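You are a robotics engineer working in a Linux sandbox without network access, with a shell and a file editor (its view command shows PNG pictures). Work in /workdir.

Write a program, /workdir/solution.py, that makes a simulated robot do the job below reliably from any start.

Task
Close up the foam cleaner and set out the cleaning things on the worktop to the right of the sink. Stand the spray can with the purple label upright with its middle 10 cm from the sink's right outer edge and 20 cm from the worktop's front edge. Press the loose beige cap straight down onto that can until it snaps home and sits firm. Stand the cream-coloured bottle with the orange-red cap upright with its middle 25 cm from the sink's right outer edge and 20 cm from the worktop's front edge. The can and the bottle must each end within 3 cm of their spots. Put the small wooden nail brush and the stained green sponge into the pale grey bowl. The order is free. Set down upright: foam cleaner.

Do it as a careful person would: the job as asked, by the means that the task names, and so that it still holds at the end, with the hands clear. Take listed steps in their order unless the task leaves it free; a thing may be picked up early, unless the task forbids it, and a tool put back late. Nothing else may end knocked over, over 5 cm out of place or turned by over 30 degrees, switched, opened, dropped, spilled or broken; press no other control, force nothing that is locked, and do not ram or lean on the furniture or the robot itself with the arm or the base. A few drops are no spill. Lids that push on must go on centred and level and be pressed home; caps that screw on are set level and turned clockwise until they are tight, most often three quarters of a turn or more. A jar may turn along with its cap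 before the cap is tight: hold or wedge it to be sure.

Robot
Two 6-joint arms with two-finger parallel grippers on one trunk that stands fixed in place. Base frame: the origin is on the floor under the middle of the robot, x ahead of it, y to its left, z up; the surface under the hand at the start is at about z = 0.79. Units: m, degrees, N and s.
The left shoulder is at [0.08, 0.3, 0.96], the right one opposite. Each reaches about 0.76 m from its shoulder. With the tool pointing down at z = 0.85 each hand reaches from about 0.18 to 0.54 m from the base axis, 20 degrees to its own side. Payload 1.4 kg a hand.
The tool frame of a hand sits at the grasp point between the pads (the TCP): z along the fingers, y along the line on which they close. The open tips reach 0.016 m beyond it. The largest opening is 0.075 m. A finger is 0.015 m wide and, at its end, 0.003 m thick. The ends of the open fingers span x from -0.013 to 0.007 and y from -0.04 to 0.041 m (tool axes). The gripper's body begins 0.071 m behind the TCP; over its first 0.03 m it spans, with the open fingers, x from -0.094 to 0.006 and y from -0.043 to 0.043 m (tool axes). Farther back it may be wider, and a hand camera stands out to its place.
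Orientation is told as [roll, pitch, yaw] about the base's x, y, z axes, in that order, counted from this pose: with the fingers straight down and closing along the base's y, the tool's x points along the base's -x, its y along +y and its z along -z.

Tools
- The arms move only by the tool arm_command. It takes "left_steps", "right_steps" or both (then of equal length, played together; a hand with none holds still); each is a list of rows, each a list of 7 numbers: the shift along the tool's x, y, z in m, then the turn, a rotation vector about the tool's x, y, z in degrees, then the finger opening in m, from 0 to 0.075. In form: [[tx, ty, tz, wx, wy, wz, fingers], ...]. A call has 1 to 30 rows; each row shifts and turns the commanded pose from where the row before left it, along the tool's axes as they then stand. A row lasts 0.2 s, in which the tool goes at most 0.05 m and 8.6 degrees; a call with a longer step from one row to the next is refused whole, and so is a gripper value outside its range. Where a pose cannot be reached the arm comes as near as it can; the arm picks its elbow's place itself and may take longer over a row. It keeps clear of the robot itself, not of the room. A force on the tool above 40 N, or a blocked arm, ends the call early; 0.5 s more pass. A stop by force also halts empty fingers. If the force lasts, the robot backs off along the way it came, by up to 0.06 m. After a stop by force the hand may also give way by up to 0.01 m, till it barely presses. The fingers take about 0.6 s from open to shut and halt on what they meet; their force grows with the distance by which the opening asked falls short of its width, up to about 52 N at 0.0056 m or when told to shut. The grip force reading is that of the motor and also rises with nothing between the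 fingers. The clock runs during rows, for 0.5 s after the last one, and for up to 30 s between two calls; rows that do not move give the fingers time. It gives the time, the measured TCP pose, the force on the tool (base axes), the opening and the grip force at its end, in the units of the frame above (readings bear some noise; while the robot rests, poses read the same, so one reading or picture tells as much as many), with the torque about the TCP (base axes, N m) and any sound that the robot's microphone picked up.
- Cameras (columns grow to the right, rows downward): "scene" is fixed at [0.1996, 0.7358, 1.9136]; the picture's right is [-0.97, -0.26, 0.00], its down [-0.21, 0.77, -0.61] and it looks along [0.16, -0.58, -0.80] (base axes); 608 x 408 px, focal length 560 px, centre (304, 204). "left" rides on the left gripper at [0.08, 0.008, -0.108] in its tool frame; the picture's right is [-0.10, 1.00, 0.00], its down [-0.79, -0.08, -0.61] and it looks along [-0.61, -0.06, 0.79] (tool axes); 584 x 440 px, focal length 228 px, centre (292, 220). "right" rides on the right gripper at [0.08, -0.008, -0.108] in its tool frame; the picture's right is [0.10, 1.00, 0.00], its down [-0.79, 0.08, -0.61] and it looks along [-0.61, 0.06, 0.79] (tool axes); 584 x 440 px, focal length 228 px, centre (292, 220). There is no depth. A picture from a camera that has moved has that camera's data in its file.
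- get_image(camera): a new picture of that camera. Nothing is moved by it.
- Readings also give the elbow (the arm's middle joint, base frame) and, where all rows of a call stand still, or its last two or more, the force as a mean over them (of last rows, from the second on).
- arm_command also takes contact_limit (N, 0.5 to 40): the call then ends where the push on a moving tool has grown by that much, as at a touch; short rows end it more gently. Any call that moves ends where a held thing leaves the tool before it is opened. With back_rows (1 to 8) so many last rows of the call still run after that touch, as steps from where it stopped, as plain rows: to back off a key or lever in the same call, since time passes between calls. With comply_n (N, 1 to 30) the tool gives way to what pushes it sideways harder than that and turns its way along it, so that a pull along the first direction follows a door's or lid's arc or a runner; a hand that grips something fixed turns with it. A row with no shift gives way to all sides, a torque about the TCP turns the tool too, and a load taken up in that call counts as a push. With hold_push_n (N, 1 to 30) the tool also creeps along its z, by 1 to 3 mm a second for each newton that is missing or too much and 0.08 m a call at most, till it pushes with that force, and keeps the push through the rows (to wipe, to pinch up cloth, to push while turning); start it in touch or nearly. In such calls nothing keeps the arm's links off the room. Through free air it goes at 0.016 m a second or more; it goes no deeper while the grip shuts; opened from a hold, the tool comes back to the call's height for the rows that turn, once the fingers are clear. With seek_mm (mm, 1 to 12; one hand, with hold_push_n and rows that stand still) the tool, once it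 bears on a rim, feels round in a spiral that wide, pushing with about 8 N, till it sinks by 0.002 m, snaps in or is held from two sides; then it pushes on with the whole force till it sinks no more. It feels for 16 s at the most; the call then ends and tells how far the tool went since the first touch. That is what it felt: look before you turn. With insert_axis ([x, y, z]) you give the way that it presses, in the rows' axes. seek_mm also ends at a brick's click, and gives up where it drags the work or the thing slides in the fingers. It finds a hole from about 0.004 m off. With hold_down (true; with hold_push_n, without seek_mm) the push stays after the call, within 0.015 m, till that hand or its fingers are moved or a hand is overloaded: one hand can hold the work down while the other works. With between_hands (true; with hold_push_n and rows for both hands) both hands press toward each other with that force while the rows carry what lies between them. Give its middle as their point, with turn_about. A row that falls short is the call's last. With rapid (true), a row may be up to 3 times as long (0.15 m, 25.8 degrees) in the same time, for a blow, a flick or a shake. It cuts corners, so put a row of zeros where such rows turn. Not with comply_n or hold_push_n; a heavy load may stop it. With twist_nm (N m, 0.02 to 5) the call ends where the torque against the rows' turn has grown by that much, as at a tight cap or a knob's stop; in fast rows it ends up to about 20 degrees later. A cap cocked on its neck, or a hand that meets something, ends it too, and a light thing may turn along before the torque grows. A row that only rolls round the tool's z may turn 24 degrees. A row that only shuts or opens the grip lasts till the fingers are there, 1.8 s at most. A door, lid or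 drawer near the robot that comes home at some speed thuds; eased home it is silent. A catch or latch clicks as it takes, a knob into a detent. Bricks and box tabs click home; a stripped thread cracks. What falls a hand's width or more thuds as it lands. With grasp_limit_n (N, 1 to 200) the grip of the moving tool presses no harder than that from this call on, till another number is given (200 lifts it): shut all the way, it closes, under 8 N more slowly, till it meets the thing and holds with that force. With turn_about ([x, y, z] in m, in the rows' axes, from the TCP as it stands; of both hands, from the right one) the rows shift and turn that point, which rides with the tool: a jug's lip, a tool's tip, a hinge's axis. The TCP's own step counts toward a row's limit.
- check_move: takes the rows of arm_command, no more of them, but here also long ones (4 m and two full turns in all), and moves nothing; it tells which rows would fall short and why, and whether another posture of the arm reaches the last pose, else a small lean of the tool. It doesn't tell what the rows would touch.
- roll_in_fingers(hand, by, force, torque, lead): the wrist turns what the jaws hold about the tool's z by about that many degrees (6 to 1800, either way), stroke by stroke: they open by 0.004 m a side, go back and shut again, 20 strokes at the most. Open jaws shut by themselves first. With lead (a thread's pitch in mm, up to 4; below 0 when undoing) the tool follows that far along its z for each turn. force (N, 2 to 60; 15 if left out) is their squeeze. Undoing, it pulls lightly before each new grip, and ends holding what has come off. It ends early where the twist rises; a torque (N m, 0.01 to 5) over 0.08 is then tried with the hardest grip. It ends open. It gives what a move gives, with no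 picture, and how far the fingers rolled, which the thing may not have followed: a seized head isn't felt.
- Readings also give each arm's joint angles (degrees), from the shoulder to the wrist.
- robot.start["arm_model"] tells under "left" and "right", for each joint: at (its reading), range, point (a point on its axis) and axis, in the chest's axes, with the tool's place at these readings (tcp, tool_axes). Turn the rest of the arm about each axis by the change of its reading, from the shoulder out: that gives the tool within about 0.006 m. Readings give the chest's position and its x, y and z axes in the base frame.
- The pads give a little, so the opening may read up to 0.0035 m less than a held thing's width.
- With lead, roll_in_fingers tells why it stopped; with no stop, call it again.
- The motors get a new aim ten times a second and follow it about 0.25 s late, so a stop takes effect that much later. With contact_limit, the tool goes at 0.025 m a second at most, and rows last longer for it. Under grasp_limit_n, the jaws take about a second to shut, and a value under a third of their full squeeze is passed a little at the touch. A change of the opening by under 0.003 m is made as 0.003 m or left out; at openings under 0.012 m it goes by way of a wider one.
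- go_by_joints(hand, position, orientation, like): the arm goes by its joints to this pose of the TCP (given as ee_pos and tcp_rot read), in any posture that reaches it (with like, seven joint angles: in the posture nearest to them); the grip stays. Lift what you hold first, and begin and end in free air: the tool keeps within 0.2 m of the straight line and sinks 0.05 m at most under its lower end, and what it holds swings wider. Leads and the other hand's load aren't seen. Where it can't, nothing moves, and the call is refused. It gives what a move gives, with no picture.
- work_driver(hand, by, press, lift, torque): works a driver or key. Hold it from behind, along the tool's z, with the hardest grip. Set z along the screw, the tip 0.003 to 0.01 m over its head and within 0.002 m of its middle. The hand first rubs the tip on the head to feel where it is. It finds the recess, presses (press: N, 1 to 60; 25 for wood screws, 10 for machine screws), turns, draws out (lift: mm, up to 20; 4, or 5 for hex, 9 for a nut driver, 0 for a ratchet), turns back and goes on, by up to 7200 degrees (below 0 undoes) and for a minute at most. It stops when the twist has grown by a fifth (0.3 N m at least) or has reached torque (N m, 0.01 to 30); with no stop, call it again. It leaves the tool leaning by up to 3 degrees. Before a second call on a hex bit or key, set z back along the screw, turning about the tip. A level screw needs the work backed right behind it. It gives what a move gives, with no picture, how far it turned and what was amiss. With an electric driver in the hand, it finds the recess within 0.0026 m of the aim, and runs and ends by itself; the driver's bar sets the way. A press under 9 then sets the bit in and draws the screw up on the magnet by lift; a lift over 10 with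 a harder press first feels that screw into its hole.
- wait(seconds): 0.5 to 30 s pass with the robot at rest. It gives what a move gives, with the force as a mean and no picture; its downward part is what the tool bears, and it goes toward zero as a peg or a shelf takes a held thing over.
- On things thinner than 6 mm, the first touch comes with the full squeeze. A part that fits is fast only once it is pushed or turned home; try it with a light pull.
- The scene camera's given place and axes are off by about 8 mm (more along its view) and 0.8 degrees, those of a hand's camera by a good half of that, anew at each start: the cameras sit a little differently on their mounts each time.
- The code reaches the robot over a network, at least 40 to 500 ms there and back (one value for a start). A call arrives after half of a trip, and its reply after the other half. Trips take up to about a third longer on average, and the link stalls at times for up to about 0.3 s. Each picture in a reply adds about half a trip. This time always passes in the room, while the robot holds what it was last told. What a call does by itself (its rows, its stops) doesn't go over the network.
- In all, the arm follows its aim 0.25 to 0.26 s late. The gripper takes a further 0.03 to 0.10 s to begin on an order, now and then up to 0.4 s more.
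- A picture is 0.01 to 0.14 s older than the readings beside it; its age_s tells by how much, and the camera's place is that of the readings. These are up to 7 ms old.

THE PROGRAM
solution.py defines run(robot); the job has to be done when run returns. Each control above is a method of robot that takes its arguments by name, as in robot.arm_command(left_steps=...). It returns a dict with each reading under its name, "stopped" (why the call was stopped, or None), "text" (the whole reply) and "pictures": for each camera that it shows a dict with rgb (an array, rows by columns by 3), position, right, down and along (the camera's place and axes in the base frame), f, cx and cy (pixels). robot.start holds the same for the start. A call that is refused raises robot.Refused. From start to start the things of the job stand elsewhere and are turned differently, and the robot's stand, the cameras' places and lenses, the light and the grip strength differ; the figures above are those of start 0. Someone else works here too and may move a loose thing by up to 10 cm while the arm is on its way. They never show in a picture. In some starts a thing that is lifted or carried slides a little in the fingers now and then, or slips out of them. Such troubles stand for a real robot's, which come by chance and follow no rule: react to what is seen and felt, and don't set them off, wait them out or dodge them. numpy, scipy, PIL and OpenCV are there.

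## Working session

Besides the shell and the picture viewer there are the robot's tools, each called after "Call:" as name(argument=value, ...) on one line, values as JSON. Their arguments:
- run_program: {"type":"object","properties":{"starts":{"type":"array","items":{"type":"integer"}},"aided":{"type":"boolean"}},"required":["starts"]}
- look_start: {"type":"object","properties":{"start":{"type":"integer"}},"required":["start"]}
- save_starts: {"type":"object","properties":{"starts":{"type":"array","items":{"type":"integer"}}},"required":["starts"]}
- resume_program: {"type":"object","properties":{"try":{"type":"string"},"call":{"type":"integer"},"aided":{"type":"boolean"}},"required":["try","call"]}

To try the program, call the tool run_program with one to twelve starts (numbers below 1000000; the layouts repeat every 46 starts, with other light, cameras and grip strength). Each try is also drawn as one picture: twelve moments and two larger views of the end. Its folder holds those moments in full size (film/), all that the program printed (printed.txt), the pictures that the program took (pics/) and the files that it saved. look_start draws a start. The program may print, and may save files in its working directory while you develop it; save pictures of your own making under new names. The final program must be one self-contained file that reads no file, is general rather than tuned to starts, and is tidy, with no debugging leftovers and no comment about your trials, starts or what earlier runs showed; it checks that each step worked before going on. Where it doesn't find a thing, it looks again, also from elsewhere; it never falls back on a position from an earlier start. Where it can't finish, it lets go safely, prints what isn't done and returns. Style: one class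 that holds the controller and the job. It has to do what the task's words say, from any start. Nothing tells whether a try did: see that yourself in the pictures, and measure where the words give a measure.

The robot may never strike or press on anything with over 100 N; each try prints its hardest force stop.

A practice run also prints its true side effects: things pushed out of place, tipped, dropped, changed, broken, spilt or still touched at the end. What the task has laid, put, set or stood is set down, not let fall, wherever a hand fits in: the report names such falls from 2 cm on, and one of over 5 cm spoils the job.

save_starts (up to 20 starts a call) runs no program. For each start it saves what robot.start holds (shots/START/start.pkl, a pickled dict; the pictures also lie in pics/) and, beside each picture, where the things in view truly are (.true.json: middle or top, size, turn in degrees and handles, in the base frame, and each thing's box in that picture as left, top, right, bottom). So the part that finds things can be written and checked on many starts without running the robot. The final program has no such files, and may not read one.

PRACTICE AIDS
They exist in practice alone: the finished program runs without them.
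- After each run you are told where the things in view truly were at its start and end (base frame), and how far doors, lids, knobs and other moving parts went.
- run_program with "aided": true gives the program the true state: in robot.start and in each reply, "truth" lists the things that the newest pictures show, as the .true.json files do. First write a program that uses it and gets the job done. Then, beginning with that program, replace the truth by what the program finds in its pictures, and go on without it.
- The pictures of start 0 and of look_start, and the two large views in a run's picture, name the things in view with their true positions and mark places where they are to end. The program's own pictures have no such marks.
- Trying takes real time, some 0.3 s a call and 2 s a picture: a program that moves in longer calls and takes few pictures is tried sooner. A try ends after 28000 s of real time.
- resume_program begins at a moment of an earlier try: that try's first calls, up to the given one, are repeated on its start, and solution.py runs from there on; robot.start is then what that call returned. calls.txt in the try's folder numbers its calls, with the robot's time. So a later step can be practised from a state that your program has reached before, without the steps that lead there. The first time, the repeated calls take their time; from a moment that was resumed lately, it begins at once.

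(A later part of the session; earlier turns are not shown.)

```bash
cd /workdir; cat src/45_things.py src/50_move.py
```

```text
    def likeness(self, view, colour):
        """How well each pixel of a view matches a colour, from 0 to 1."""
        if colour not in view.colours:
            mean, spread = np.array(colour, np.float32)
            apart = (blur(self.colour(view), 0.8) - mean) / spread
            view.colours[colour] = np.exp(-0.25 * (apart ** 2).sum(axis=-1))
        return view.colours[colour]

    def tint(self, thing, views):
        """How well the better half of a thing's patch shows its colour in the better views."""
        kind = thing.kind
        patch = hull(loop(0, kind.ring), loop(0, 0.9 * kind.ring)) + kind.patch
        shares = []
        for view in views:
            pixels, depth = project(view, (thing.place + patch @ thing.axes.T)[None])
            seen = sample(view.clear, pixels) * (depth > 0.03)
            if seen.sum() >= 12:
                shares.append(better_half(sample(self.likeness(view, kind.colour), pixels)[seen > 0]))
        return better_half(shares) if shares else 0.0

    def sightings(self, name, kind, views):
        """The likeliest poses of a thing on the worktop, going by its colour alone."""
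        plane = sheet(self.corner + [0, -kind.span, kind.patch[2]], [1, 0, 0], [0, 1, 0],
                      WORKTOP_DEPTH, kind.span + 0.06, 0.003)
        seen = [rectify(view, view.clear.astype(np.float32), plane) for view in views]
        votes = sum(rectify(view, self.likeness(view, kind.colour), plane) * weight
                    for view, weight in zip(views, seen)) / (sum(seen) + 0.5)
        smooth = blur(votes, 0.6 * kind.radius / plane.cell)
        cells = np.moveaxis(np.mgrid[:votes.shape[0], :votes.shape[1]][::-1], 0, -1)
        for _ in range(4):
            _, peak, _, cell = cv2.minMaxLoc(smooth)
            apart = np.linalg.norm(cells - cell, axis=-1) * plane.cell
            blob = cells[(apart < 0.06) & (votes >= 0.7 * peak)]
            smooth[apart < kind.radius + 0.015] = 0
            if peak > 0.06 and len(blob) > 2:
                long_way = heading_of(np.linalg.eigh(np.cov(blob.T))[1][:, 1])
                for axes in turn(2, long_way + np.array(kind.turns or [0])):
                    place = plane.corner + np.array(cell) @ plane.steps - axes @ kind.patch
                    yield thing_at(name, kind, place, axes)

    def edge_profiles(self, view, points, moves, origin, near_side):
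        """Contrast across the outline of a convex piece, and how the moves shift that outline."""
        pixels, depth = project(view, points)
        near = (depth > 0.02) & (np.abs(pixels - view.centre).max(axis=1) < 3 * view.f)
        if near.sum() < 16:
            return None
        points, pixels, depth = points[near], pixels[near], depth[near]
        order = cv2.convexHull(pixels.astype(np.float32), returnPoints=False).ravel()
        order = np.r_[order, order[0]]
        along = np.r_[0, np.cumsum(np.linalg.norm(np.diff(pixels[order], axis=0), axis=1))]
        stations = np.arange(0.01, along[-1], max(4.0, along[-1] / 90))
        side = np.searchsorted(along, stations) - 1
        share = ((stations - along[side]) / np.diff(along)[side])[:, None]
        near, far = share / depth[order[side + 1], None], (1 - share) / depth[order[side], None]
        spots = (points[order[side + 1]] * near + points[order[side]] * far) / (near + far)
        tangent = unit(pixels[order[side + 1]] - pixels[order[side]])
        normal, at = tangent[:, ::-1] * [1, -1], project(view, spots)[0]
        shifts = np.column_stack([
            ((project(view, spots + move[:3] + np.cross(move[3:], spots - origin))[0] - at)
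             * normal).sum(axis=1) for move in moves])
        reach = int(min(np.abs(shifts).sum(axis=1).max() * FIT_STEPS, 70)) + 6
        line = at[:, None] + np.arange(-reach, reach + 1)[:, None] * normal[:, None]
        profile = sum(sample(self.colour(view), line + k * tangent[:, None])
                      for k in (-1.5, 0, 1.5)) / (3 * COLOUR_NOISE)
        step = np.linalg.norm(cv2.filter2D(profile, -1, STEP_FILTER), axis=-1)
        valid = cv2.erode(sample(view.clear, line), np.ones((1, 5), np.uint8))
        if near_side:
            valid[((spots - points.mean(axis=0)) * (view.place - spots)).sum(axis=1) < 0] = 0
        contrast = valid * (step / (step + 2) - PLAIN_CONTRAST)
        spread = max(0.4 * np.abs(shifts).mean(axis=0).max(), 0.1)
        return cv2.GaussianBlur(contrast, (0, 1), spread), valid, shifts

    def past_others(self, thing, view):
        """A view with all that is known to stand in front of a thing masked out."""
        def away(one):
            return np.linalg.norm((one.place - view.place)[:2])

        clear = view.clear.copy()
        for other in self.things.values():
            if other.name != thing.name and other.name != "bowl" and away(other) < away(thing) - 0.04:
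                paint(clear, view, points_of(other), rim=5)
        return altered(view, clear=clear)

    def fit(self, thing, views, moves):
        """Shift a thing by multiples of the given moves till its outlines lie on edges."""
        views = [self.past_others(thing, view) for view in views]
        grid = np.array(list(itertools.product(range(-FIT_STEPS, FIT_STEPS + 1), repeat=len(moves))))
        score, weight, count = -0.001 * (grid ** 2).sum(axis=1), np.zeros(len(grid)), 0
        kind = thing.kind
        pieces = [(outline, False) for outline in kind.outlines] + [(band, True) for band in kind.bands]
        for view, (piece, near_side) in itertools.product(views, pieces):
            profiles = self.edge_profiles(view, thing.place + piece @ thing.axes.T, moves, thing.place, near_side)
            if profiles is not None:
                contrast, valid, shifts = profiles
                where = np.stack(np.broadcast_arrays(shifts @ grid.T + contrast.shape[1] // 2,
                                                     np.arange(len(shifts))[:, None]), axis=-1)
                score += sample(contrast, where).sum(axis=0)
                weight += sample(valid, where).sum(axis=0)
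                count += len(shifts)
        best = score.argmax()
        move = grid[best] @ moves
        fitted = thing_at(thing.name, kind, thing.place + move[:3], spin(move[3:]) @ thing.axes)
        fitted.support, fitted.contrast = score[best], score[best] / (weight[best] + 15)
        fitted.seen, fitted.tint = weight[best] / max(count, 1), self.tint(fitted, views)
        fitted.sureness = fitted.contrast / kind.contrast + 0.4 * fitted.tint
        return fitted

    def refine(self, thing, views, moves, steps):
        for step in steps:
            thing = self.fit(thing, views, moves * step)
        return thing

    def fit_standing(self, thing, views, steps=(0.0025, 0.001, 0.0004)):
        """Refine the pose of a thing that stands on a level surface."""
        moves = np.diag([1, 1, 0, 0, 0, 20.0])[[0, 1, 5] if thing.kind.turns else [0, 1]]
        return self.refine(thing, views, moves, steps)

    def fit_leaning(self, thing, views):
        """Refine the pose of a thing that may lie on or lean against another."""
        for step in (0.003, 0.002, 0.001, 0.0005):
            thing = self.fit(thing, views, step * np.eye(6)[:3])
            turns, foot = 20 * thing.axes.T, -thing.axes @ thing.kind.patch
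            thing = self.fit(thing, views, step * np.hstack([np.cross(turns, foot), turns]))
        return thing

    def best_match(self, rough, views, leaning):
        """The best of some roughly fitted poses of a thing, refined; None if none will do."""
        def merit(thing):
            return thing.support * thing.tint ** 0.5

        if not rough:
            return None
        rough = sorted(rough, key=merit, reverse=True)
        thing = self.fit_standing(rough[0], views)
        if leaning:
            tilted = [self.fit_leaning(seed, views) for seed in rough[:8]]
            tilted = max([thing, *filter(self.has_room, tilted)], key=merit)
            self.note("flat", merit(thing), "leaning", merit(tilted))  #DEV
            thing = tilted if merit(tilted) > 1.15 * merit(thing) else thing
        self.note("search", thing.name, thing.place * 1000, heading_of(thing.axes[:, 0]), tilt_of(thing.axes), thing.kind.patch[2], thing.contrast, float(thing.tint), thing.sureness)  #DEV
        self.best = thing  #DEV
        return thing if thing.sureness > 0.95 and thing.tint > 0.3 else None

    def search(self, name, views, fallen=()):
        """A thing on the worktop right of the sink, upright or as one of the fallen kinds, or None."""
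        others = self.things_blocks(skip=[name])
        rough = [self.fit_standing(seed, views, (0.004, 0.002))
                 for kind in [self.kinds[name], *fallen] for seed in self.sightings(name, kind, views)]
        rough = [thing for thing in rough
                 if not len(others) or distances(thing.place + 0.02 * UP, others) > 0.008]
        if name == "cap" and "can" in self.things:
            rough.append(self.fit_standing(self.cap_on_can(), views, (0.001,)))
        return self.best_match(rough, views, bool(fallen))

    def past_bowl(self, view):
        """A view with the bowl's rim and near wall masked out."""
        shown, foot = np.ones_like(view.clear), self.things["bowl"].place
        paint(shown, view, foot + 1.04 * hull(*KINDS["bowl"].outlines))
        paint(shown, view, foot + loop(*BOWL_WALL[-1] - [0, 0.006]), 1)
        return altered(view, clear=view.clear * shown)

    def search_bowl(self, name, views):
        """A thing that has fallen into the bowl, against its wall or onto its rim, or None."""
        views, rough = [self.past_bowl(view) for view in views], []
        for kind, facing, (place, slope) in itertools.product(
                [KINDS[name], *FALLEN[name]], turn(2, np.arange(0, 360, 30)), BOWL_RESTS):
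            seed = thing_at(name, kind, self.things["bowl"].place + facing @ place, facing @ turn(1, -slope))
            rough.append(self.fit_standing(seed, views, (0.003, 0.0015)))
        return self.best_match([thing for thing in rough if self.over_bowl(thing)], views, True)

    def has_room(self, thing):
        """Whether a pose keeps a thing above the worktop and, in the bowl, within its wall."""
        points = points_of(thing) - TOP * UP
        if self.over_bowl(thing):
            across = 2 * np.linalg.norm((points - self.things["bowl"].place)[:, :2], axis=1)
            if (across > np.interp(points[:, 2], *BOWL_WALL.T, right=np.inf) + 0.008).any():
                return False
        return points[:, 2].min() > -0.004

    def over_bowl(self, thing, within=0.078):
        return "bowl" in self.things and np.linalg.norm((thing.place - self.things["bowl"].place)[:2]) < within

    def cap_on_can(self):
        return thing_at("cap", KINDS["cap"], self.things["can"].place + (CAP_SEAT + 0.003) * UP, np.eye(3))

    def things_blocks(self, skip):
        return np.vstack([np.zeros((0, 8))] + [
            placed(thing.kind.blocks, thing.place, heading_of(thing.axes[:, 0]))
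            for name, thing in self.things.items() if name not in skip])

    # -------------------------------------------------------------------- moving

    def send(self, arm, rows, **options):
        """Play rows on one arm; a stop leaves the arm's state as it then reads."""
        for first in range(0, len(rows), 30):
            steps = {arm.hand + "_steps": np.array(rows[first:first + 30]).tolist()}
            try:
                self.reading = self.robot.arm_command(**steps, **options)
            except self.robot.Refused as refusal:
                reason = str(refusal)
            else:
                self.snapped |= "heard: snap" in self.reading["text"]
                short = "out of reach" in self.reading["text"]
                reason = "a pose was out of reach" if short else self.reading["stopped"]
            if reason:
                self.take_stock(arm)
                raise RuntimeError(reason.split(";")[0])

    def take_stock(self, arm):
        """Command an arm to stay where it has come to rest."""
        self.reading = self.robot.wait(seconds=0.5)
        arm.load = max(arm.load, 0.0) if self.holds(arm) else 0.0
        arm.aims, arm.goal = self.joints(arm), self.pose(arm)
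        arm.lead, arm.trim = np.zeros(6), np.zeros(6)
        axes, places = forward(arm.hand, arm.aims + arm.load * lift_per_newton(arm.hand, arm.aims))
        arm.command = places[4], axes
        with contextlib.suppress(self.robot.Refused):
            self.reading = self.robot.go_by_joints(
                hand=arm.hand, position=places[4].tolist(), like=self.reading[arm.hand + "_joint angles"],
                orientation=Rotation.from_matrix(axes @ POINTING_DOWN).as_euler("xyz", degrees=True).tolist())

    def drive(self, arm, places, axes, loads):
        """Send the tool through true poses, making up for the joints' softness and friction."""
        q = true_joints(arm.hand, places, axes, arm.error, loads)[0]
        aims = q + arm.trim + loads[:, None] * lift_per_newton(arm.hand, q)
        rows = []
        for step, angles in zip(np.diff(np.vstack([arm.aims, q]), axis=0), aims):
            arm.lead = np.clip(arm.lead + 2 * step, -JOINT_LAG, JOINT_LAG)
            facing, joints = forward(arm.hand, angles + arm.lead)
            shift, turning = compose(invert(arm.command), (joints[4], facing))
            twist = spin_of(turning)
            count = 1 + int(max(np.linalg.norm(shift) / 0.048, np.linalg.norm(twist) / 0.145))
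            rows += [[*(shift / count @ spin(twist * k / count)), *np.degrees(twist / count), arm.opening]
                     for k in range(count)]
            arm.command = joints[4], facing
        arm.aims, arm.goal, arm.load = q[-1], (places[-1], axes[-1]), loads[-1]
        self.send(arm, rows)

    def glide(self, arm, goal, pace=0.008, bends=np.zeros((1, 5)), load=None):
        """Move smoothly to a true pose at about pace per row, and shift to another load."""
        share = np.linspace(0, 1, 41)
        covered = np.r_[0, np.cumsum(strides(*route(arm.goal, goal, bends, share)) + 1e-6)]
        change = 0.0 if load is None else load - arm.load
        count = int(np.clip(2 + covered[-1] / pace + min(abs(change), 6), 2, 30))
        taken = np.r_[eased(min(count, 8)), np.ones(max(count - 8, 0))]
        arm.trim = arm.trim * np.exp(-covered[-1] / 0.4)
        self.drive(arm, *route(arm.goal, goal, bends, np.interp(eased(count) * covered[-1], covered, share)),
                   arm.load + change * taken)

    def settle(self, arm, within=0.0012):
        """Trim the command till the tool, in free air, rests on its goal."""
        for _ in range(5):
            gap = pose_gap(self.pose(arm), arm.goal)
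            self.note("  settle", gap * ([1000] * 3 + [57.3] * 3))  #DEV
            if np.linalg.norm(gap * [1, 1, 1, 0.1, 0.1, 0.1]) < within:
                return
            arm.trim = np.clip(arm.trim + 0.85 * (arm.aims - self.joints(arm)), -2.5, 2.5)
            self.glide(arm, arm.goal)

    def fingers(self, arm, opening, force=40):
        arm.opening = opening
        self.send(arm, [[0.0] * 6 + [opening]] * 2, grasp_limit_n=force)

    def holds(self, arm):
        """Whether the fingers stand as far apart as the thing that they should have."""
        if arm.held is None:
            return False
        width = arm.held.kind.grip.width
        return 0.45 * width - 0.003 < self.width(arm) < width + 0.009

    def scenery(self, skip=()):
        return np.vstack([placed(KEEP_OUT, self.corner, 0), self.things_blocks(skip)])

    def obstacles(self, arm, skip=()):
        """Blocks for all that an arm has to stay clear of, the other arm included."""
        other = self.other(arm)
        centres, radii = self.body(other, self.joints(other), OPEN)
        return np.vstack([self.scenery(skip)] + [
            block(z - radius, z + radius, 2 * radius, at=(x, y))
            for (x, y, z), radius in zip(centres, radii) if not 0.006 < radius <= 0.02])

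    def other(self, arm):
        return self.arms["left" if arm.hand == "right" else "right"]

    def strain(self, arm, poses, blocks, held, opening):
        """How tight true tool poses are for the arm, and the least room that each one leaves."""
        q, leeway = true_joints(arm.hand, *poses, arm.error)
        centres, radii = self.body(arm, q, opening)
        leeway = np.minimum(leeway, distances(centres[..., -1, :], ROBOT_BODY) - radii[-1])
        if held is not None:
            points = points_of(held)[::2]
            centres = np.concatenate([centres, poses[0][..., None, :] + points @ poses[1].mT], axis=-2)
            radii = np.r_[radii, np.full(len(points), 0.001)]
        room = np.minimum(distances(centres, blocks) - radii, 3 * (centres[..., 2] - radii - TOP))
        tight = np.exp(-np.maximum(room, -0.03) / 0.008) - 100 * np.minimum(room, 0)
        cost = (0.7 * tight.max(axis=-1) + 0.05 * tight.sum(axis=-1)
                + np.exp(-np.maximum(leeway, -0.03) / 0.008) - 100 * np.minimum(leeway, 0))
        return cost + 0.02 * (q[..., 4] / 40) ** 2, np.minimum(room.min(axis=-1), leeway)

    def travel(self, arm, goal, skip=()):
        """Go to a true pose by the best way round all obstacles; a load is kept level and low."""
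        blocks, held = self.obstacles(arm, skip), arm.held
        opening = self.width(arm)
        share = np.linspace(0, 1, 33)

        def judge(bends):
            poses = route(arm.goal, goal, bends, share)
            cost, room = self.strain(arm, poses, blocks, held, opening)
            if held is not None:
                cost = cost + 1.5 * (poses[0] + poses[1] @ held.place)[..., 2]
            steps = strides(*poses)
            total = ((1 + 10 * (cost[:, 1:] + cost[:, :-1] - 2 * cost.min())) * steps).sum(axis=1)
            needed = np.minimum(0.004, room[:, :1] + 0.15 * np.cumsum(steps, axis=1))
            lacking = np.maximum(needed - room[:, 1:], 0).max(axis=1)
            return total + 1000 * lacking, room, lacking

        spread = np.array([0.05, 0.05, 0.05, 12, 0 if held else 12]) / np.arange(1, 5)[:, None]
        elite = np.zeros((2, 4, 5))
        elite[1, 0, 2] = 0.06
        for _ in range(14):
            bends = np.concatenate([
                elite[:2], elite.mean(axis=0) + spread * self.random.standard_normal((38, 4, 5))])
            totals, room, lacking = judge(bends)
            order = totals.argsort()
            elite, room, lacking = bends[order[:7]], room[order[0]], lacking[order[0]]
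            spread = 0.6 * spread + 0.4 * elite.std(axis=0)
            if room.min() > 0.03 and not elite[0].any():
                break
        self.note("travel", arm.hand, goal[0] * 1000, "room", room[[0, room.argmin(), -1]] * 1000)  #DEV
        if lacking > 0.004:
            raise RuntimeError("there is no clear way for the arm")
        self.glide(arm, goal, 0.012 if held or room.min() < 0.015 else 0.024, elite[0],
                   held.kind.grip.weight if held else 0.0)

    def park(self, arm):
        side = SIDE[arm.hand]
        goal = np.array([0.21, 0.52 * side, 1.03]), aim(55 * side, 65)
        if np.linalg.norm(arm.goal[0] - goal[0]) > 0.01:
            self.travel(arm, goal)
```

```bash
cd /workdir; cat src/55_find.py src/60_hand.py
```

```text
    # ------------------------------------------------------------------- finding

    def survey(self):
        """Look over the worktop with all cameras, calibrate the arms and find the things."""
        views = [self.make_view(hand, self.robot.start["pictures"][hand]) for hand in SIDE]
        for k, (hand, place, *angles) in enumerate(SURVEY):
            arm = self.arms[hand]
            self.glide(arm, true_tool(hand, inverse(hand, np.array(place), aim(*angles))[0], arm.error), 0.025)
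            views.append(self.look(hand))
            if k == 3:
                views.append(self.look("scene"))
        self.calibrate(views)
        self.note("corner", self.corner * 1000, [view.agreed for view in views])  #DEV
        for arm in self.arms.values():
            arm.goal = true_tool(arm.hand, arm.aims, arm.error)
        if any(sum(view.name == hand for view in self.map) < 3 for hand in SIDE):
            raise RuntimeError("the pictures of the worktop do not fit together")
        names = ("can", "bottle", "holder", "bowl", "brush", "sponge", "cap")
        for name in names:
            self.spot(name, views)
        for view in views:
            view.colours.clear()
        for name in names:
            if name not in self.things:
                with contextlib.suppress(RuntimeError):
                    self.find(name)

    def spot(self, name, views):
        """Search some views for a thing and note where it is; False if they do not show it."""
        fallen = FALLEN.get(name, ()) if self.drops[name] else ()
        found = [self.search(name, views, fallen)]
        if fallen and "bowl" in self.things:
            found.append(self.search_bowl(name, views))
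        thing = max(filter(None, found), key=lambda thing: thing.sureness, default=None)
        if thing is not None:
            askew = fallen and (self.over_bowl(thing) or tilt_of(thing.axes) > 1)
            self.things[name] = levelled(thing) if askew else thing
        return thing is not None

    def recheck(self, name, view):
        """Fit a thing afresh near where it was last seen; False if it is not there."""
        thing = self.fit_standing(self.things[name], [view])
        self.note("recheck", name, (thing.place - self.things[name].place) * 1000, thing.contrast, float(thing.tint), thing.sureness)  #DEV
        if thing.sureness > SURE:
            self.things[name] = thing
        return thing.sureness > SURE

    def confirm(self, name, view):
        """Whether a view shows a thing near where it was last seen; if not, it is found anew."""
        there = self.recheck(name, view)
        if not there:
            self.find(name, [view])
        return there

    def glance(self):
        """See in the scene camera whether anything has left its place, and find it again."""
        view = self.look("scene")
        for name in list(self.things):
            thing = self.fit_standing(self.things[name], [view], (0.001,))
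            if thing.seen > 0.6 and thing.sureness < SURE and thing.contrast < 0.7 * thing.kind.contrast:
                self.note("GONE", name, thing.contrast, float(thing.tint), thing.seen)  #DEV
                with contextlib.suppress(RuntimeError):
                    self.find(name)

    def middle(self, name):
        thing = self.things[name]
        return thing.place + thing.axes @ thing.kind.patch

    def view_of(self, point, seen_from=()):
        """Take a hand's picture of a point, from another side than the given views."""
        options = []
        for arm in self.arms.values():
            if self.other(arm).held:
                continue
            outward = heading_of(point - arm_base(arm.hand))
            turns, pitch, away = np.array(list(itertools.product(
                range(-45, 61, 15), (25, 40, 55, 70), (0.24, 0.3, 0.38)))).T
            turns *= -SIDE[arm.hand]
            axes = aim(outward + turns, pitch)
            eyes = point - away[:, None] * aim(outward + turns, pitch - 12)[..., 2]
            places = eyes - axes @ CAMERA_PLACE[arm.hand]
            blocks = self.obstacles(arm)
            cost, room = self.strain(arm, (places, axes), blocks, arm.held, OPEN)
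            sight = point + unit(eyes - point) * np.linspace(0.06, away, 12)[..., None]
            cost += 3 * np.clip(1 - distances(sight, blocks).min(axis=0) / 0.025, 0, 2) + 2 * away
            cost += 0.5 * np.linalg.norm(places - arm.goal[0], axis=1) + 10 * (room < 0.015)
            for view in seen_from:
                cost += 2 * np.exp(-np.linalg.norm(eyes - view.place, axis=1) / 0.1)
            options += [(cost[k], arm, (places[k], axes[k])) for k in [cost.argmin()]]
        _, arm, pose = min(options, key=lambda option: option[0])
        self.park(self.other(arm))
        self.travel(arm, pose)
        return self.look(arm.hand)

    def find(self, name, views=()):
        """Look for a thing from more and more sides till two looks in a row have shown it."""
        views = [*views, self.look("scene")]
        points = [self.corner + place for place in HIDING_PLACES]
        if name in self.things:
            points = [self.middle(name)] * 2 + points
        seen = self.spot(name, views)
        for point in points:
            views.append(self.view_of(self.middle(name) if seen else point, views))
            before, seen = seen, self.spot(name, views[-4:])
            if before and seen:
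                return
        if not seen:
            self.things.pop(name, None)
            raise RuntimeError(f"the {name} was not found")

    def seen_in_bowl(self, name, view):
        """Whether a view, or else one from another side, shows a thing's colour inside the bowl."""
        inside = hull(*(loop(z, across) for z in (0.025, 0.04, 0.06, 0.08) for across in (0.03, 0.06, 0.09)))
        for again in (False, True):
            if again:
                view = self.view_of(self.middle("bowl"), [view])
                self.confirm("bowl", view)
            pixels = project(view, (self.things["bowl"].place + inside)[None])[0]
            seen = sample(view.clear, pixels)
            alike = np.max([self.likeness(view, kind.colour) for kind in [KINDS[name], *FALLEN[name]]], axis=0)
            share = (sample(alike, pixels) * seen).sum() / (seen.sum() + 20)
            self.note("in bowl", name, float(share), int(seen.sum()))  #DEV
            if share > 0.04:
                return True
        return False

    # ------------------------------------------------------------------ handling

    def grips(self, arm, thing, blocks):
        """Tool poses for taking a thing, with their costs and the least room on the way in."""
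        grip = thing.kind.grip
        if grip.along is None:
            headings = heading_of(thing.place - arm_base(arm.hand)) + np.arange(-45, 46, 5)
        else:
            headings = heading_of(thing.axes[:, 0]) + grip.along + np.array([0, 180])
        heading, height, pitch, shift, lean = np.array(list(itertools.product(
            headings, grip.heights, grip.pitches, grip.shifts, grip.leans))).T
        places = (thing.place + thing.axes @ grip.at + height[:, None] * UP
                  + shift[:, None] * turn(2, heading)[..., 0])
        axes = turn(2, heading) @ turn(0, lean) @ aim(0, pitch)
        way = drawn_off(grip, (places, np.array([axes] * 3)), np.linspace(0, APPROACH, 3)[:, None, None])
        cost, room = self.strain(arm, way, blocks, None, grip.opening)
        cost = (cost.max(axis=0) + cost.mean(axis=0) + 0.002 * np.abs(pitch - grip.pitches[1])
                + 10 * (height - grip.heights[0]) + (shift / 0.035) ** 2 + (lean / 20) ** 2)
        self.tried = np.array([pitch, height * 1000, shift * 1000, lean, room.min(axis=0) * 1000]).T  #DEV
        return places, axes, cost, room.min(axis=0)

    def room_to_grip(self, thing, blocks):
        return max(self.grips(arm, thing, blocks)[3].max() for arm in self.arms.values())

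    def choose_grip(self, name, targets):
        """The arm, and the thing's pose in its hand, that suit both taking and setting down."""
        thing, options = self.things[name], []
        here, there = self.scenery(["bowl"] if self.over_bowl(thing) else []), self.scenery([name, "bowl"])
        for arm in self.arms.values():
            places, axes, cost, room = self.grips(arm, thing, here)
            for k in np.argsort(cost)[:16]:
                if room[k] > BRUSHING:
                    hold = compose(invert((places[k], axes[k])), (thing.place, thing.axes))
                    ends = self.strain(arm, compose(targets, invert(hold)), there, None, thing.kind.grip.opening)[0]
                    options.append((cost[k] + 2 * ends.min(), arm, hold))
                    options[-1] += (self.tried[k],)  #DEV
        if not options:
            raise RuntimeError(f"the {name} is out of reach")
        best = min(options, key=lambda option: option[0])
        self.note("grip", name, best[1].hand, best[0], len(options), best[3])  #DEV
        return best[1:3]

    def home_in(self, arm, name, hold):
        """Bring the open fingers round a thing, looking on the way; False if it has gone."""
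        grip = self.things[name].kind.grip

        def grasp(back):
            thing = self.things[name]
            return drawn_off(grip, compose((thing.place, thing.axes), invert(hold)), back)

        def close_in(back):
            self.glide(arm, grasp(back), 0.006)
            self.settle(arm, 0.003 if back else 0.002)

        self.travel(arm, grasp(APPROACH))
        if arm.opening != grip.opening:
            self.fingers(arm, grip.opening)
        for back in grip.looks:
            if back < APPROACH:
                close_in(back)
            before, view = self.things[name].place, self.look(arm.hand)
            if not self.recheck(name, view) or np.linalg.norm(self.things[name].place - before) > 0.012:
                self.glide(arm, backed(drawn_off(grip, arm.goal, APPROACH - back), up=0.01))
                self.find(name, [view])
                return False
        close_in(0.0)
        return True

    def pick(self, name, targets):
        """Grip a thing and lift it just off the worktop; return the arm that holds it."""
        for _ in range(3):
            arm, hold = self.choose_grip(name, targets)
            self.park(self.other(arm))
            if self.home_in(arm, name, hold):
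                break
        else:
            raise RuntimeError(f"the {name} does not keep its place")
        arm.held = thing_at(name, self.things.pop(name).kind, *hold)
        grip = arm.held.kind.grip
        self.fingers(arm, 0.0, grip.force)
        self.note("gripped", name, self.width(arm) * 1000, self.reading[arm.hand + "_gripper_force"])  #DEV
        self.check_hold(arm)
        self.glide(arm, backed(arm.goal, up=0.014), 0.005, load=min(grip.weight, STANDING_LOAD))
        self.note("  lifted", (self.pose(arm)[0] - arm.goal[0]) * 1000, self.reading[arm.hand + "_wrist_force"])  #DEV
        self.see_held(arm)
        return arm

    def check_hold(self, arm):
        if not self.holds(arm):
            raise RuntimeError(f"the {arm.held.name} is not in the fingers")

    def track(self, arm, view):
        """Fit a held thing, which may slide and swing between the pads and go oval in their grip."""
        held, tool = arm.held, self.tool_in(view)
        place, axes = compose(tool, (held.place, held.axes))
        across, closing, along = tool[1].T
        level = unit(np.cross(closing, UP))
        squeeze = max(1 - (self.width(arm) + 0.003) / held.kind.grip.width, 0)
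        oval = np.eye(3) + squeeze * (np.outer(level, level) - np.outer(closing, closing))
        moves = np.array([np.r_[across, 0, 0, 0], np.r_[along, 0, 0, 0],
                          8 * np.r_[np.cross(closing, place - tool[0]), closing]])

        def fitted(drop, *steps):
            return self.refine(thing_at(held.name, held.kind, place - drop * UP, oval @ axes), [view], moves, steps)

        thing = fitted(0.0, 0.0003)
        slid = max((fitted(drop, 0.002, 0.001, 0.0003) for drop in (0.0, 0.025)), key=lambda fit: fit.support)
        self.note("held", thing.name, self.width(arm) * 1000, (thing.place - place) * 1000, thing.support, thing.contrast, "slid", (slid.place - place) * 1000, tilt_of(np.linalg.solve(oval, slid.axes)), slid.support, slid.contrast)  #DEV
        if slid.support > 1.2 * thing.support + 2 and slid.contrast > 1.3 * thing.contrast + 0.02:
            thing = slid
            self.note("SLID")  #DEV
        if thing.contrast > 0.2:
            axes = Rotation.from_matrix(np.linalg.solve(oval, thing.axes)).as_matrix()
            held.place, held.axes = compose(invert(tool), (thing.place, axes))

    def see_held(self, arm):
        """See how a thing lies in the fingers; return the view with that thing masked out."""
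        self.check_hold(arm)
        view, held = self.look(arm.hand), arm.held
        if held.kind.grip.tracked:
            self.track(arm, view)
        place, axes = self.tool_in(view)
        paint(view.clear, view, place + points_of(held) @ axes.T, rim=9)
        return view

    def carry(self, arm, targets, skip=()):
        """Carry the held thing to the easiest of some poses, and return that pose."""
        held = arm.held
        poses = compose(targets, invert((held.place, held.axes)))
        cost = self.strain(arm, poses, self.obstacles(arm, skip), held, OPEN)[0]
        turning = np.linalg.norm(spin_of(poses[1] @ arm.goal[1].T), axis=1)
        best = (cost + 0.05 * turning).argmin()
        self.travel(arm, (poses[0][best], poses[1][best]))
        return targets[0][best], targets[1][best]

    def hold_at(self, arm, place, axes, within=0.003):
        """Bring the held thing to a pose close by."""
        self.glide(arm, compose((place, axes), invert((arm.held.place, arm.held.axes))), 0.006)
        self.settle(arm, within)

    def set_down(self, arm, depth, opening=OPEN):
        """Lower the held thing by up to depth, hand over its weight and let go."""
        start = arm.goal
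        for down in np.arange(0.005, depth + 0.001, 0.005):
            self.glide(arm, backed(start, up=-down))
            above = self.pose(arm)[0][2] - arm.goal[0][2]
            self.note("  lower", down * 1000, above * 1000, self.reading[arm.hand + "_wrist_force"])  #DEV
            if above > 0.008:
                self.glide(arm, backed(arm.goal, up=above - 0.003))
                break
        self.glide(arm, arm.goal, load=0.0)
        self.let_go(arm, opening)

    def let_go(self, arm, opening=OPEN):
        """Open the fingers and draw back; the thing is taken to stand below where it was."""
        held = arm.held
        place, axes = compose(self.pose(arm), (held.place, held.axes))
        self.note("release", held.name, place * 1000, tilt_of(axes))  #DEV
        self.things[held.name] = thing_at(held.name, held.kind, np.r_[place[:2], TOP], turn(2, heading_of(axes[:, 0])))
        arm.held = None
        self.fingers(arm, opening)
        self.glide(arm, backed(drawn_off(held.kind.grip, arm.goal, APPROACH), up=0.005), 0.007)
        if opening < OPEN:
            self.fingers(arm, OPEN)

    @staticmethod
    def any_way_round(place):
        headings = np.arange(0, 360, 10)
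        return np.tile(place, (len(headings), 1)), turn(2, headings)

    def stand_at(self, arm, targets):
        """Carry the held thing to one of some poses on the worktop and stand it there."""
        held = arm.held
        place, axes = self.carry(arm, (targets[0] + 0.014 * UP, targets[1]))
        self.see_held(arm)
        self.hold_at(arm, place - 0.011 * UP, axes)
        self.set_down(arm, 0.005, held.kind.grip.opening)
        self.confirm(held.name, self.look(arm.hand))

    def move(self, name, targets):
        self.stand_at(self.pick(name, (targets[0] + 0.014 * UP, targets[1])), targets)

    def spot_blocks(self):
        return placed([block(0, 0.25, 0.07, at=spot) for spot in SPOTS.values()], self.corner, 0)

    def free_spot(self, name, near):
        """Poses on the nearest free part of the worktop that has room for a thing."""
        spots = self.corner + np.array(list(itertools.product(
            np.arange(0.07, 0.4, 0.01), np.arange(-0.55, -0.05, 0.01), [0])))
        room = distances(spots + 0.02 * UP, np.vstack([self.scenery([name]), self.spot_blocks()]))
        return self.any_way_round(
            spots[(np.linalg.norm(spots - near, axis=1) + 10 * np.maximum(0.085 - room, 0)).argmin()])

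    def free_hand(self, arm, in_place):
        """Put down what a hand still holds, on a free spot or in place, and open it."""
        held = arm.held
        if held is None:
            if arm.opening < OPEN:
                self.glide(arm, arm.goal, load=0.0)
                self.glide(arm, backed(arm.goal, 0.04, 0.015))
                self.fingers(arm, OPEN)
        elif not self.holds(arm):
            self.drops[held.name] += 1
            self.let_go(arm)
            self.find(held.name)
        elif in_place or held.name == "holder":
            self.set_down(arm, compose(arm.goal, (held.place, held.axes))[0][2] - TOP, held.kind.grip.opening)
            self.find(held.name)
        else:
            self.glide(arm, backed(arm.goal, up=0.008))
            self.stand_at(arm, self.free_spot(held.name, arm.goal[0]))

    def recover(self):
        """After trouble, make sure that both hands are empty and open."""
        for arm, in_place in itertools.product(self.arms.values(), (False, False, True, True)):
            with contextlib.suppress(RuntimeError):
                self.free_hand(arm, in_place)
```

```bash
cd /workdir; cat src/70_job.py src/90_run.py; cat dev/rec.py; cat dev/sumup.sh; cat dev/ed.py
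```

```text
    # ----------------------------------------------------------------------- job

    def know(self, *names):
        """Bring up to date where everything stands, and find these things if need be."""
        self.glance()
        for name in names:
            if name not in self.things:
                self.find(name)

    def stays_in_bowl(self, name):
        """Whether a thing has got into the bowl and cannot well be taken up and laid in anew."""
        if name not in self.things:
            return self.seen_in_bowl(name, self.view_of(self.middle("bowl")))
        return self.over_bowl(self.things[name], 0.04) and (bool(self.in_bowl) or self.drops[name] > 2)

    def into_bowl(self, name):
        """Lay a thing into the bowl, to one side so that the next finds room beside it."""
        first = next(iter(self.in_bowl.values()), None)

        def targets(height):
            places, axes = self.any_way_round(self.things["bowl"].place + height * UP)
            if first is None:
                return places + 0.014 * axes[..., 1], axes
            return places[:2] - 0.012 * first[:, 1], first @ turn(2, np.array([0, 180]))

        self.know("bowl")
        if self.stays_in_bowl(name):
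            self.in_bowl[name] = self.things.pop(name).axes if name in self.things else np.eye(3)
            return
        if name not in self.things:
            self.find(name)
        arm = self.pick(name, targets(0.04))
        for _ in range(3):
            before = self.things["bowl"].place
            place, axes = self.carry(arm, targets(0.08), skip=["bowl"])
            if self.confirm("bowl", self.see_held(arm)):
                break
        else:
            raise RuntimeError("the bowl does not keep its place")
        place = place + self.things["bowl"].place - before
        self.hold_at(arm, place - (0.045 if first is None else 0.01) * UP, axes)
        self.set_down(arm, 0.04, min(arm.held.kind.grip.width + 0.012, OPEN))
        del self.things[name]
        if not self.seen_in_bowl(name, self.look(arm.hand)):
            raise RuntimeError(f"the {name} is not seen in the bowl")
        self.in_bowl[name] = axes

    def on_spot(self, name):
        return (name in self.things
                and np.linalg.norm((self.things[name].place - self.corner)[:2] - SPOTS[name]) < ON_SPOT)

    def make_way(self, name, spot):
        """Stand the chopstick holder aside, so that a hand gets at what is behind it."""
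        holder, others = self.things["holder"], self.scenery(["holder", name])
        foot = loop(0.02, 0.096, 0.076, 0.02) @ holder.axes.T
        taken = np.vstack([self.scenery(["holder"]), placed(KINDS[name].blocks, spot, 0)])

        def cost(place):
            aside = thing_at("holder", holder.kind, place, holder.axes)
            own = placed(holder.kind.blocks, place, heading_of(holder.axes[:, 0]))
            lacking = [0.015 - self.room_to_grip(self.things[name], np.vstack([others, own])),
                       0.015 - self.room_to_grip(aside, taken),
                       0.025 - distances(place + foot, taken).min(), place[1] - self.corner[1] + 0.07]
            return np.linalg.norm(place - holder.place) + 10 * np.maximum(lacking, 0).sum()

        places = holder.place + list(itertools.product((-0.03, -0.06, -0.09), np.arange(-0.1, 0.1, 0.03), [0]))
        self.holder_home = self.holder_home or holder
        self.move("holder", (min(places, key=cost)[None], holder.axes[None]))
        self.find(name)

    def holder_is_back(self):
        if self.holder_home is None:
            return True
        holder = self.things.get("holder")
        return holder is not None and (np.linalg.norm(holder.place - self.holder_home.place) < 0.025
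                                       and holder.axes[:, 0] @ self.holder_home.axes[:, 0] > 0.96)

    def put_holder_back(self):
        self.know("holder")
        self.move("holder", (self.holder_home.place[None] - [0.01, 0, 0], self.holder_home.axes[None]))

    def stand(self, name):
        """Stand a thing on its spot, once nothing is in the way."""
        self.know(name)
        spot = self.corner + [*SPOTS[name], 0]
        for other in {"can", "cap", "bottle", "brush", "sponge"} & set(self.things) - {name}:
            blocks = self.things_blocks(skip=set(self.things) - {other})
            if distances(spot + 0.02 * UP, blocks) < 0.05:
                self.move(other, self.free_spot(other, self.things[other].place))
        room, without = (self.room_to_grip(self.things[name], self.scenery(skip)) for skip in ([], ["holder"]))
        if room <= BRUSHING < without:
            self.make_way(name, spot)
        self.move(name, self.any_way_round(spot))
        self.note("stood", name, (self.things[name].place - spot) * 1000)  #DEV
        if not self.on_spot(name):
            raise RuntimeError(f"the {name} has missed its spot")

    def set_cap(self):
        """Set the cap on the can, centred and level."""
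        def above(height):
            return self.things["can"].place + (CAP_SEAT + height) * UP

        arm = self.pick("cap", self.any_way_round(above(0.02)))
        for _ in range(3):
            axes = self.carry(arm, self.any_way_round(above(0.06)))[1]
            if self.confirm("can", self.see_held(arm)):
                break
        else:
            raise RuntimeError("the can does not keep its place")
        self.hold_at(arm, above(0.045), axes)
        self.hold_at(arm, above(0.02), axes, 0.002)
        if not self.recheck("can", self.see_held(arm)):
            self.glide(arm, backed(arm.goal, up=0.04))
            raise RuntimeError("the can is not under the cap")
        self.hold_at(arm, above(0.008), axes, 0.0015)
        self.set_down(arm, 0.01)
        self.things["cap"] = self.cap_on_can()
        self.confirm("cap", self.look(arm.hand))

    def press_cap(self):
        """Press on the middle of the cap with shut fingers, harder and harder till it snaps."""
        top, options = self.things["can"].place + (CAP_SEAT + 0.048) * UP, []
        for arm in self.arms.values():
            axes = aim(heading_of(top - arm_base(arm.hand)), np.arange(76, 50, -4))
            places = top - axes @ [0.002, 0, 0.016]
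            cost = self.strain(arm, (places + 0.015 * UP, axes), self.scenery(), None, 0.0)[0]
            cost += 0.03 * np.arange(len(cost)) + 0.5 * np.linalg.norm(top - arm.goal[0])
            options += [(cost[k], arm, (places[k], axes[k])) for k in [cost.argmin()]]
        _, arm, touch = min(options, key=lambda option: option[0])
        self.park(self.other(arm))
        self.fingers(arm, 0.0, 10)
        self.travel(arm, backed(touch, up=0.015))
        self.settle(arm, 0.002)
        self.glide(arm, touch, 0.004)
        for force in range(3, 40, 4):
            firm = self.snapped and force > 12
            self.glide(arm, touch, load=-force)
            self.note("press", force, (self.pose(arm)[0] - touch[0]) * 1000, self.reading[arm.hand + "_wrist_force"], self.snapped)  #DEV
            if firm:
                break
        self.glide(arm, touch, load=0.0)
        self.glide(arm, backed(touch, 0.02, 0.015))
        self.fingers(arm, OPEN)
        return self.look(arm.hand)

    def close_can(self):
        """Put the cap on the can and press it home."""
        self.know("can", "cap")
        if self.things["cap"].place[2] < TOP + CAP_SEAT / 2:
            self.snapped = False
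            self.set_cap()
        if self.things["cap"].place[2] < TOP + CAP_SEAT / 2:
            raise RuntimeError("the cap has come off the can")
        view = self.press_cap()
        if not self.snapped:
            raise RuntimeError("the cap has not snapped home")
        del self.things["cap"]
        self.kinds["can"] = self.things["can"].kind = KINDS["capped can"]
        self.confirm("can", view)

    def review(self):
        """Look once more at all that is done, and take the hands away."""
        for name in ("can", "bottle", "bowl"):
            if name in self.things:
                view = self.view_of(self.middle(name))
                self.confirm(name, view)
                if name == "bowl" and self.in_bowl and not self.seen_in_bowl([*self.in_bowl][-1], view):
                    self.in_bowl.popitem()
        for arm in self.arms.values():
            self.park(arm)
        self.reviewed = True

    def open_steps(self):
        """What is still to do, in order."""
        steps = [
            ("put the brush into the bowl", "brush" in self.in_bowl, lambda: self.into_bowl("brush")),
            ("put the sponge into the bowl", "sponge" in self.in_bowl, lambda: self.into_bowl("sponge")),
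            ("stand the can on its spot", self.on_spot("can"), lambda: self.stand("can")),
            ("put the chopstick holder back", self.holder_is_back(), self.put_holder_back),
            ("press the cap onto the can", self.kinds["can"] is KINDS["capped can"], self.close_can),
            ("stand the bottle on its spot", self.on_spot("bottle"), lambda: self.stand("bottle")),
            ("check the result", self.reviewed, self.review),
        ]
        return {what: step for what, done, step in steps if not done}

    def work(self):
        """Do each step till it has worked or its tries are used up; say what is left undone."""
        tries = collections.Counter()
        try:
            self.survey()
            while steps := [step for step in self.open_steps().items() if tries[step[0]] < TRIES]:
                what, step = steps[0]
                tries[what] += 1
                self.reviewed = False
                try:
                    step()
                except RuntimeError as trouble:
                    print(f"A try to {what} has failed: {trouble}.")
                    self.note("TROUBLE", trouble)  #DEV
                    self.recover()
        except Exception as error:
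            print(f"The job is given up: {error}.")
            import traceback; print(traceback.format_exc()[-700:])  #DEV
            self.recover()
        for what in self.open_steps():
            print(f"Not done: {what}.")


def run(robot):
    CleaningJob(robot).work()


import pickle, traceback, time, copy
class Recorder:
    def __init__(s, robot):
        s._r=robot; s.start=robot.start; s.Refused=robot.Refused; s.log=[('start',{},robot.start)]; s.lines=[]; s.views=[]; s.job=None
    def __getattr__(s,name):
        f=getattr(s._r,name)
        def call(**kw):
            r=f(**kw); s.log.append((name,kw,{a:b for a,b in r.items() if a!='pictures'})); return r
        return call
    def note(s,text,job):
        s.job=job; s.lines.append('%d|%d %s'%(len(s.log)-1,len(s.views)-1,text))
    def view(s,v):
        j=s.job
        s.views.append(Record(name=v.name,rgb=v.rgb,f=v.f,centre=v.centre,place=v.place,axes=v.axes,clear=v.clear.copy(),call=len(s.log)-1,q=getattr(v,'q',None),
            things=copy.deepcopy(j.things) if j else {}, arms=copy.deepcopy(j.arms) if j else {}))
    def save(s):
        import resource; s.lines.append('peak MB %d cpu %.0f'%(resource.getrusage(0).ru_maxrss/1024,time.process_time()))
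        open('notes.txt','w').write('\n'.join(s.lines)+'\n')
        pickle.dump([(n,k,{a:b for a,b in r.items() if a!='pictures'}) for n,k,r in s.log],open('log.pkl','wb'))
        j=s.job
        for v in (j.map if j else []): v.colours={}
        pickle.dump((s.views,{k:v for k,v in j.__dict__.items() if k not in('robot','last_view')} if j else {}),open('views.pkl','wb'))
_run=run
def run(robot):
    r=Recorder(robot)
    try: _run(r)
    except Exception: print(traceback.format_exc()[-500:])
    finally: r.save()
#!/bin/bash
# sumup.sh NNN : events of a batch
for d in /workdir/runs/$1_*; do echo "== ${d##*_}: $(grep -E 'TROUBLE|GONE|SLID|stood' $d/notes.txt | sed -E 's/ +/ /g; s/\[ /[/; s/ 0\. ?\]/]/' | cut -c1-60 | tr '\n' ';')"; done
def sub(f,a,b,n=1):
    s=open('/workdir/src/'+f).read(); assert s.count(a)>=1,(f,a); open('/workdir/src/'+f,'w').write(s.replace(a,b) if n==0 else s.replace(a,b,n))
```

```bash
cd /workdir; sed -n 155,175p runs/020_start95/calls.txt | cut -c1-150; grep -n -E "^1(5[5-9]|6[0-9]|7[0-9]|8[0-9])\|" runs/020_start95/notes.txt | cut -c1-170
```

```text
155 279.3 s arm_command
156 280.4 s arm_command
157 282.5 s arm_command
158 284.0 s arm_command
159 284.2 s get_image
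160 290.3 s arm_command
161 290.4 s get_image
162 292.4 s arm_command
163 294.8 s arm_command
164 294.9 s get_image
165 296.9 s arm_command
166 297.9 s arm_command
167 299.0 s arm_command
168 300.1 s arm_command
169 301.2 s arm_command
170 302.5 s arm_command
171 306.0 s arm_command
172 306.1 s get_image
173 312.0 s arm_command
174 314.7 s arm_command
175 316.4 s arm_command
147:155|50   settle [-1.7 -0.8 -2.  -0.2  0.  -0.2]
148:156|50   settle [ 1.1  1.  -0.3  0.  -0.2  0.2]
149:157|50 gripped cap 53.40 2.40
150:158|50   lifted [ 0.1 -0.6 -0.9] [-0.7, 1.0, -3.1]
151:159|50   locate 203 [-0.2 -0.3  0.2 -0.1  0.   0.1]
152:159|51 held cap 49.90 [ 0.6  0.2 -1.5] 28.82 0.26 slid [-0.9 -0.3 -1.8] 4.04 33.22 0.31
153:159|51 travel right [ 467.8  -94.3 1010.4] room [28.5 18.9 24.9]
154:161|51   locate 194 [-0.8 -0.   0.2 -0.  -0.   0. ]
155:161|52 held cap 49.90 [ 0.5  0.2 -1.2] 35.91 0.33 slid [-1.4 -0.5 -0.7] 2.74 39.21 0.36
156:161|52 recheck can [0. 0. 0.] 0.40 0.53 1.21
157:162|52   settle [ 0.2 -0.4 -1.  -0.1  0.3  0.1]
158:163|52   settle [-0.3  0.8 -0.1  0.  -0.2  0.3]
159:164|52   locate 174 [ 0.1 -0.7  0.   0.   0.1 -0. ]
160:164|53 held cap 58.90 [-2.3 -0.8  0.8] 33.35 0.28 slid [-5.4 -1.9  2.3] 0.59 42.38 0.36
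161:164|53 recheck can [-0.4  0.   0. ] 0.42 0.91 1.41
162:165|53   settle [ 0.   0.2  2.5  0.2 -0.5  0.2]
163:166|53   settle [ 0.2 -0.2 -0.6  0.1 -0.1  0.1]
164:167|53   lower 5.00 0.04 [1.3, 0.6, 2.3]
165:168|53   lower 10.00 1.15 [3.4, 1.8, 3.4]
166:169|53 release cap [469.6 -93.  919.1] 0.43
167:172|53   locate 276 [ 0.  -1.1 -0.2 -0.  -0.  -0.1]
168:172|54 recheck cap [5.5 4.  0. ] 0.25 0.86 1.23
169:173|54 travel right [464.8 -95.8 998.6] room [41.  14.6 14.6]
170:174|54   settle [-1.3 -0.6 -0.7  0.2  0.2  0. ]
171:176|54 press 3 [-0.1 -0.2 10.4] [2.2, 1.0, 7.0] False
172:177|54 press 7 [-1.3 -0.8 10.2] [-1.1, -0.2, 9.7] False
173:178|54 press 11 [-4.2 -1.7  9.5] [-2.2, -1.0, 13.6] False
174:179|54 press 15 [-9.2 -5.3  6.9] [-4.5, -1.2, 18.2] False
175:180|54 press 19 [-22.8 -12.7  -3.2] [-4.5, -1.8, 21.7] False
176:181|54 press 23 [-23.9 -12.6  -8. ] [-2.5, -1.5, 24.8] False
177:182|54 press 27 [-24.6 -12.4  -7.7] [0.1, 0.1, 30.8] False
178:183|54 press 31 [-47.4 -26.9 -43.3] [-5.3, -3.9, 21.2] False
179:186|54 TROUBLE stopped in row 6 (right hand): the arm was blocked (hand on something outside)
```

Call:
resume_program(try="020_start95", call=159, aided=true)

```text
start 95: the program ran to its end; ended at 307 s after 21 calls; force stops 0; side effects: none; picture: runs/021_start95/film.png
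truly, at the start (base frame, m): foam cleaner can middle [0.774, -0.174, 0.865], turned 126.0 degrees; sink-side worktop top [0.44, -0.16, 0.79], turned -90.0 degrees; cream cleaner bottle middle [0.737, -0.061, 0.911], turned -98.0 degrees; nail brush middle [0.371, -0.38, 0.807], turned 37.0 degrees; cleaning bowl middle [0.603, -0.442, 0.824], turned -111.0 degrees; old scouring sponge middle [0.35, -0.25, 0.808]; used sediment cartridge middle [0.456, 0.25, 0.729], turned -89.0 degrees; used granular carbon cartridge middle [0.488, 0.195, 0.726], turned -90.0 degrees; foam can cap middle [0.35, -0.08, 0.813], turned -90.0 degrees; dish cloth middle [0.598, 0.361, 0.745], its own corners [[0.54, 0.398, 0.755], [0.653, 0.395, 0.754], [0.654, 0.35, 0.657], [0.542, 0.342, 0.657]], 25% lying open; used sediment cartridge middle [0.464, 0.107, 0.727], turned -90.0 degrees; used carbon block cartridge middle [0.527, 0.135, 0.725], turned -80.0 degrees; chopstick middle [0.65, -0.175, 0.905], turned -90.0 degrees; chopstick middle [0.664, -0.176, 0.905], turned -90.0 degrees; chopstick middle [0.678, -0.177, 0.904], turned -90.0 degrees; chopstick holder middle [0.674, -0.149, 0.865], turned -94.0 degrees
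truly, at the end (base frame, m): foam cleaner can middle [0.467, -0.091, 0.865], turned 132.0 degrees; sink-side worktop top [0.44, -0.16, 0.79], turned -90.0 degrees; cream cleaner bottle middle [0.737, -0.061, 0.911], turned -98.0 degrees; cleaning bowl middle [0.603, -0.442, 0.824], turned -111.0 degrees; old scouring sponge middle [0.606, -0.426, 0.855]; foam can cap middle [0.467, -0.091, 0.944], turned -86.0 degrees; chopstick middle [0.645, -0.166, 0.897], turned -61.0 degrees; chopstick middle [0.658, -0.167, 0.897], turned -60.0 degrees; chopstick middle [0.672, -0.168, 0.897], turned -60.0 degrees; chopstick middle [0.687, -0.169, 0.897], turned -62.0 degrees; chopstick holder middle [0.672, -0.15, 0.865], turned -95.0 degrees; cream cleaner bottle cap middle [0.737, -0.061, 1.026], turned -98.0 degrees; used sediment cartridge middle [0.464, 0.107, 0.727], turned -90.0 degrees; dish soap bottle cap middle [0.793, -0.034, 1.036], turned -96.0 degrees; dish soap bottle middle [0.793, -0.034, 0.916], turned -96.0 degrees; used carbon block cartridge middle [0.527, 0.135, 0.725], turned -80.0 degrees
truly, parts that move: foam can button slides from 0 (shut) to 3 (open) mm: -0 at the start, -0 to -0 on the way, -0 at the end; top drawer slides from 0 (shut) to 400 (open) mm: 0 at the start, 0 to 0 on the way, 0 at the end; drinking tap lever turns from 0 (shut) to 90 (open) degrees: 90 at the start, 90 to 90 on the way, 90 at the end
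0 0.0499 [{'centre': [0.468, -0.091, 0.865], 'yaw': 132.0, 'tilt': 0, 'foot_top_z': [0.79, 0.94]}, {'centre': [0.348, -0.082, 0.825], 'yaw': -90.0, 'tilt': 1, 'foot_top_z': [0.802, 0.849]}]
1 0.0499 [{'centre': [0.468, -0.091, 0.865], 'yaw': 132.0, 'tilt': 0, 'foot_top_z': [0.79, 0.94]}, {'centre': [0.461, -0.095, 1.005], 'yaw': -87.0, 'tilt': 1, 'foot_top_z': [0.981, 1.028]}]
2 0.0499 [{'centre': [0.468, -0.091, 0.865], 'yaw': 132.0, 'tilt': 0, 'foot_top_z': [0.79, 0.94]}, {'centre': [0.462, -0.094, 0.99], 'yaw': -87.0, 'tilt': 1, 'foot_top_z': [0.966, 1.014]}]
3 0.0589 [{'centre': [0.468, -0.091, 0.865], 'yaw': 132.0, 'tilt': 0, 'foot_top_z': [0.79, 0.94]}, {'centre': [0.462, -0.094, 0.965], 'yaw': -86.0, 'tilt': 2, 'foot_top_z': [0.941, 0.989]}]
4 0.0589 [{'centre': [0.468, -0.091, 0.865], 'yaw': 132.0, 'tilt': 0, 'foot_top_z': [0.79, 0.94]}, {'centre': [0.463, -0.093, 0.954], 'yaw': -86.0, 'tilt': 1, 'foot_top_z': [0.93, 0.977]}]
5 0.0589 [{'centre': [0.468, -0.091, 0.865], 'yaw': 132.0, 'tilt': 0, 'foot_top_z': [0.79, 0.94]}, {'centre': [0.463, -0.093, 0.951], 'yaw': -86.0, 'tilt': 1, 'foot_top_z': [0.928, 0.975]}]
6 0.0589 [{'centre': [0.468, -0.091, 0.865], 'yaw': 132.0, 'tilt': 0, 'foot_top_z': [0.79, 0.94]}, {'centre': [0.464, -0.093, 0.948], 'yaw': -86.0, 'tilt': 1, 'foot_top_z': [0.924, 0.972]}]
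7 0.0589 [{'centre': [0.467, -0.091, 0.865], 'yaw': 132.0, 'tilt': 0, 'foot_top_z': [0.79, 0.94]}, {'centre': [0.467, -0.091, 0.944], 'yaw': -86.0, 'tilt': 0, 'foot_top_z': [0.921, 0.968]}]
8 0.0589 [{'centre': [0.467, -0.091, 0.865], 'yaw': 132.0, 'tilt': 0, 'foot_top_z': [0.79, 0.94]}, {'centre': [0.467, -0.091, 0.944], 'yaw': -86.0, 'tilt': 0, 'foot_top_z': [0.921, 0.968]}]
9 0.0749 [{'centre': [0.467, -0.091, 0.865], 'yaw': 132.0, 'tilt': 0, 'foot_top_z': [0.79, 0.94]}, {'centre': [0.467, -0.091, 0.944], 'yaw': -86.0, 'tilt': 0, 'foot_top_z': [0.921, 0.967]}]
10 0.0749 [{'centre': [0.467, -0.091, 0.865], 'yaw': 132.0, 'tilt': 0, 'foot_top_z': [0.79, 0.94]}, {'centre': [0.467, -0.091, 0.944], 'yaw': -86.0, 'tilt': 0, 'foot_top_z': [0.921, 0.967]}]
```

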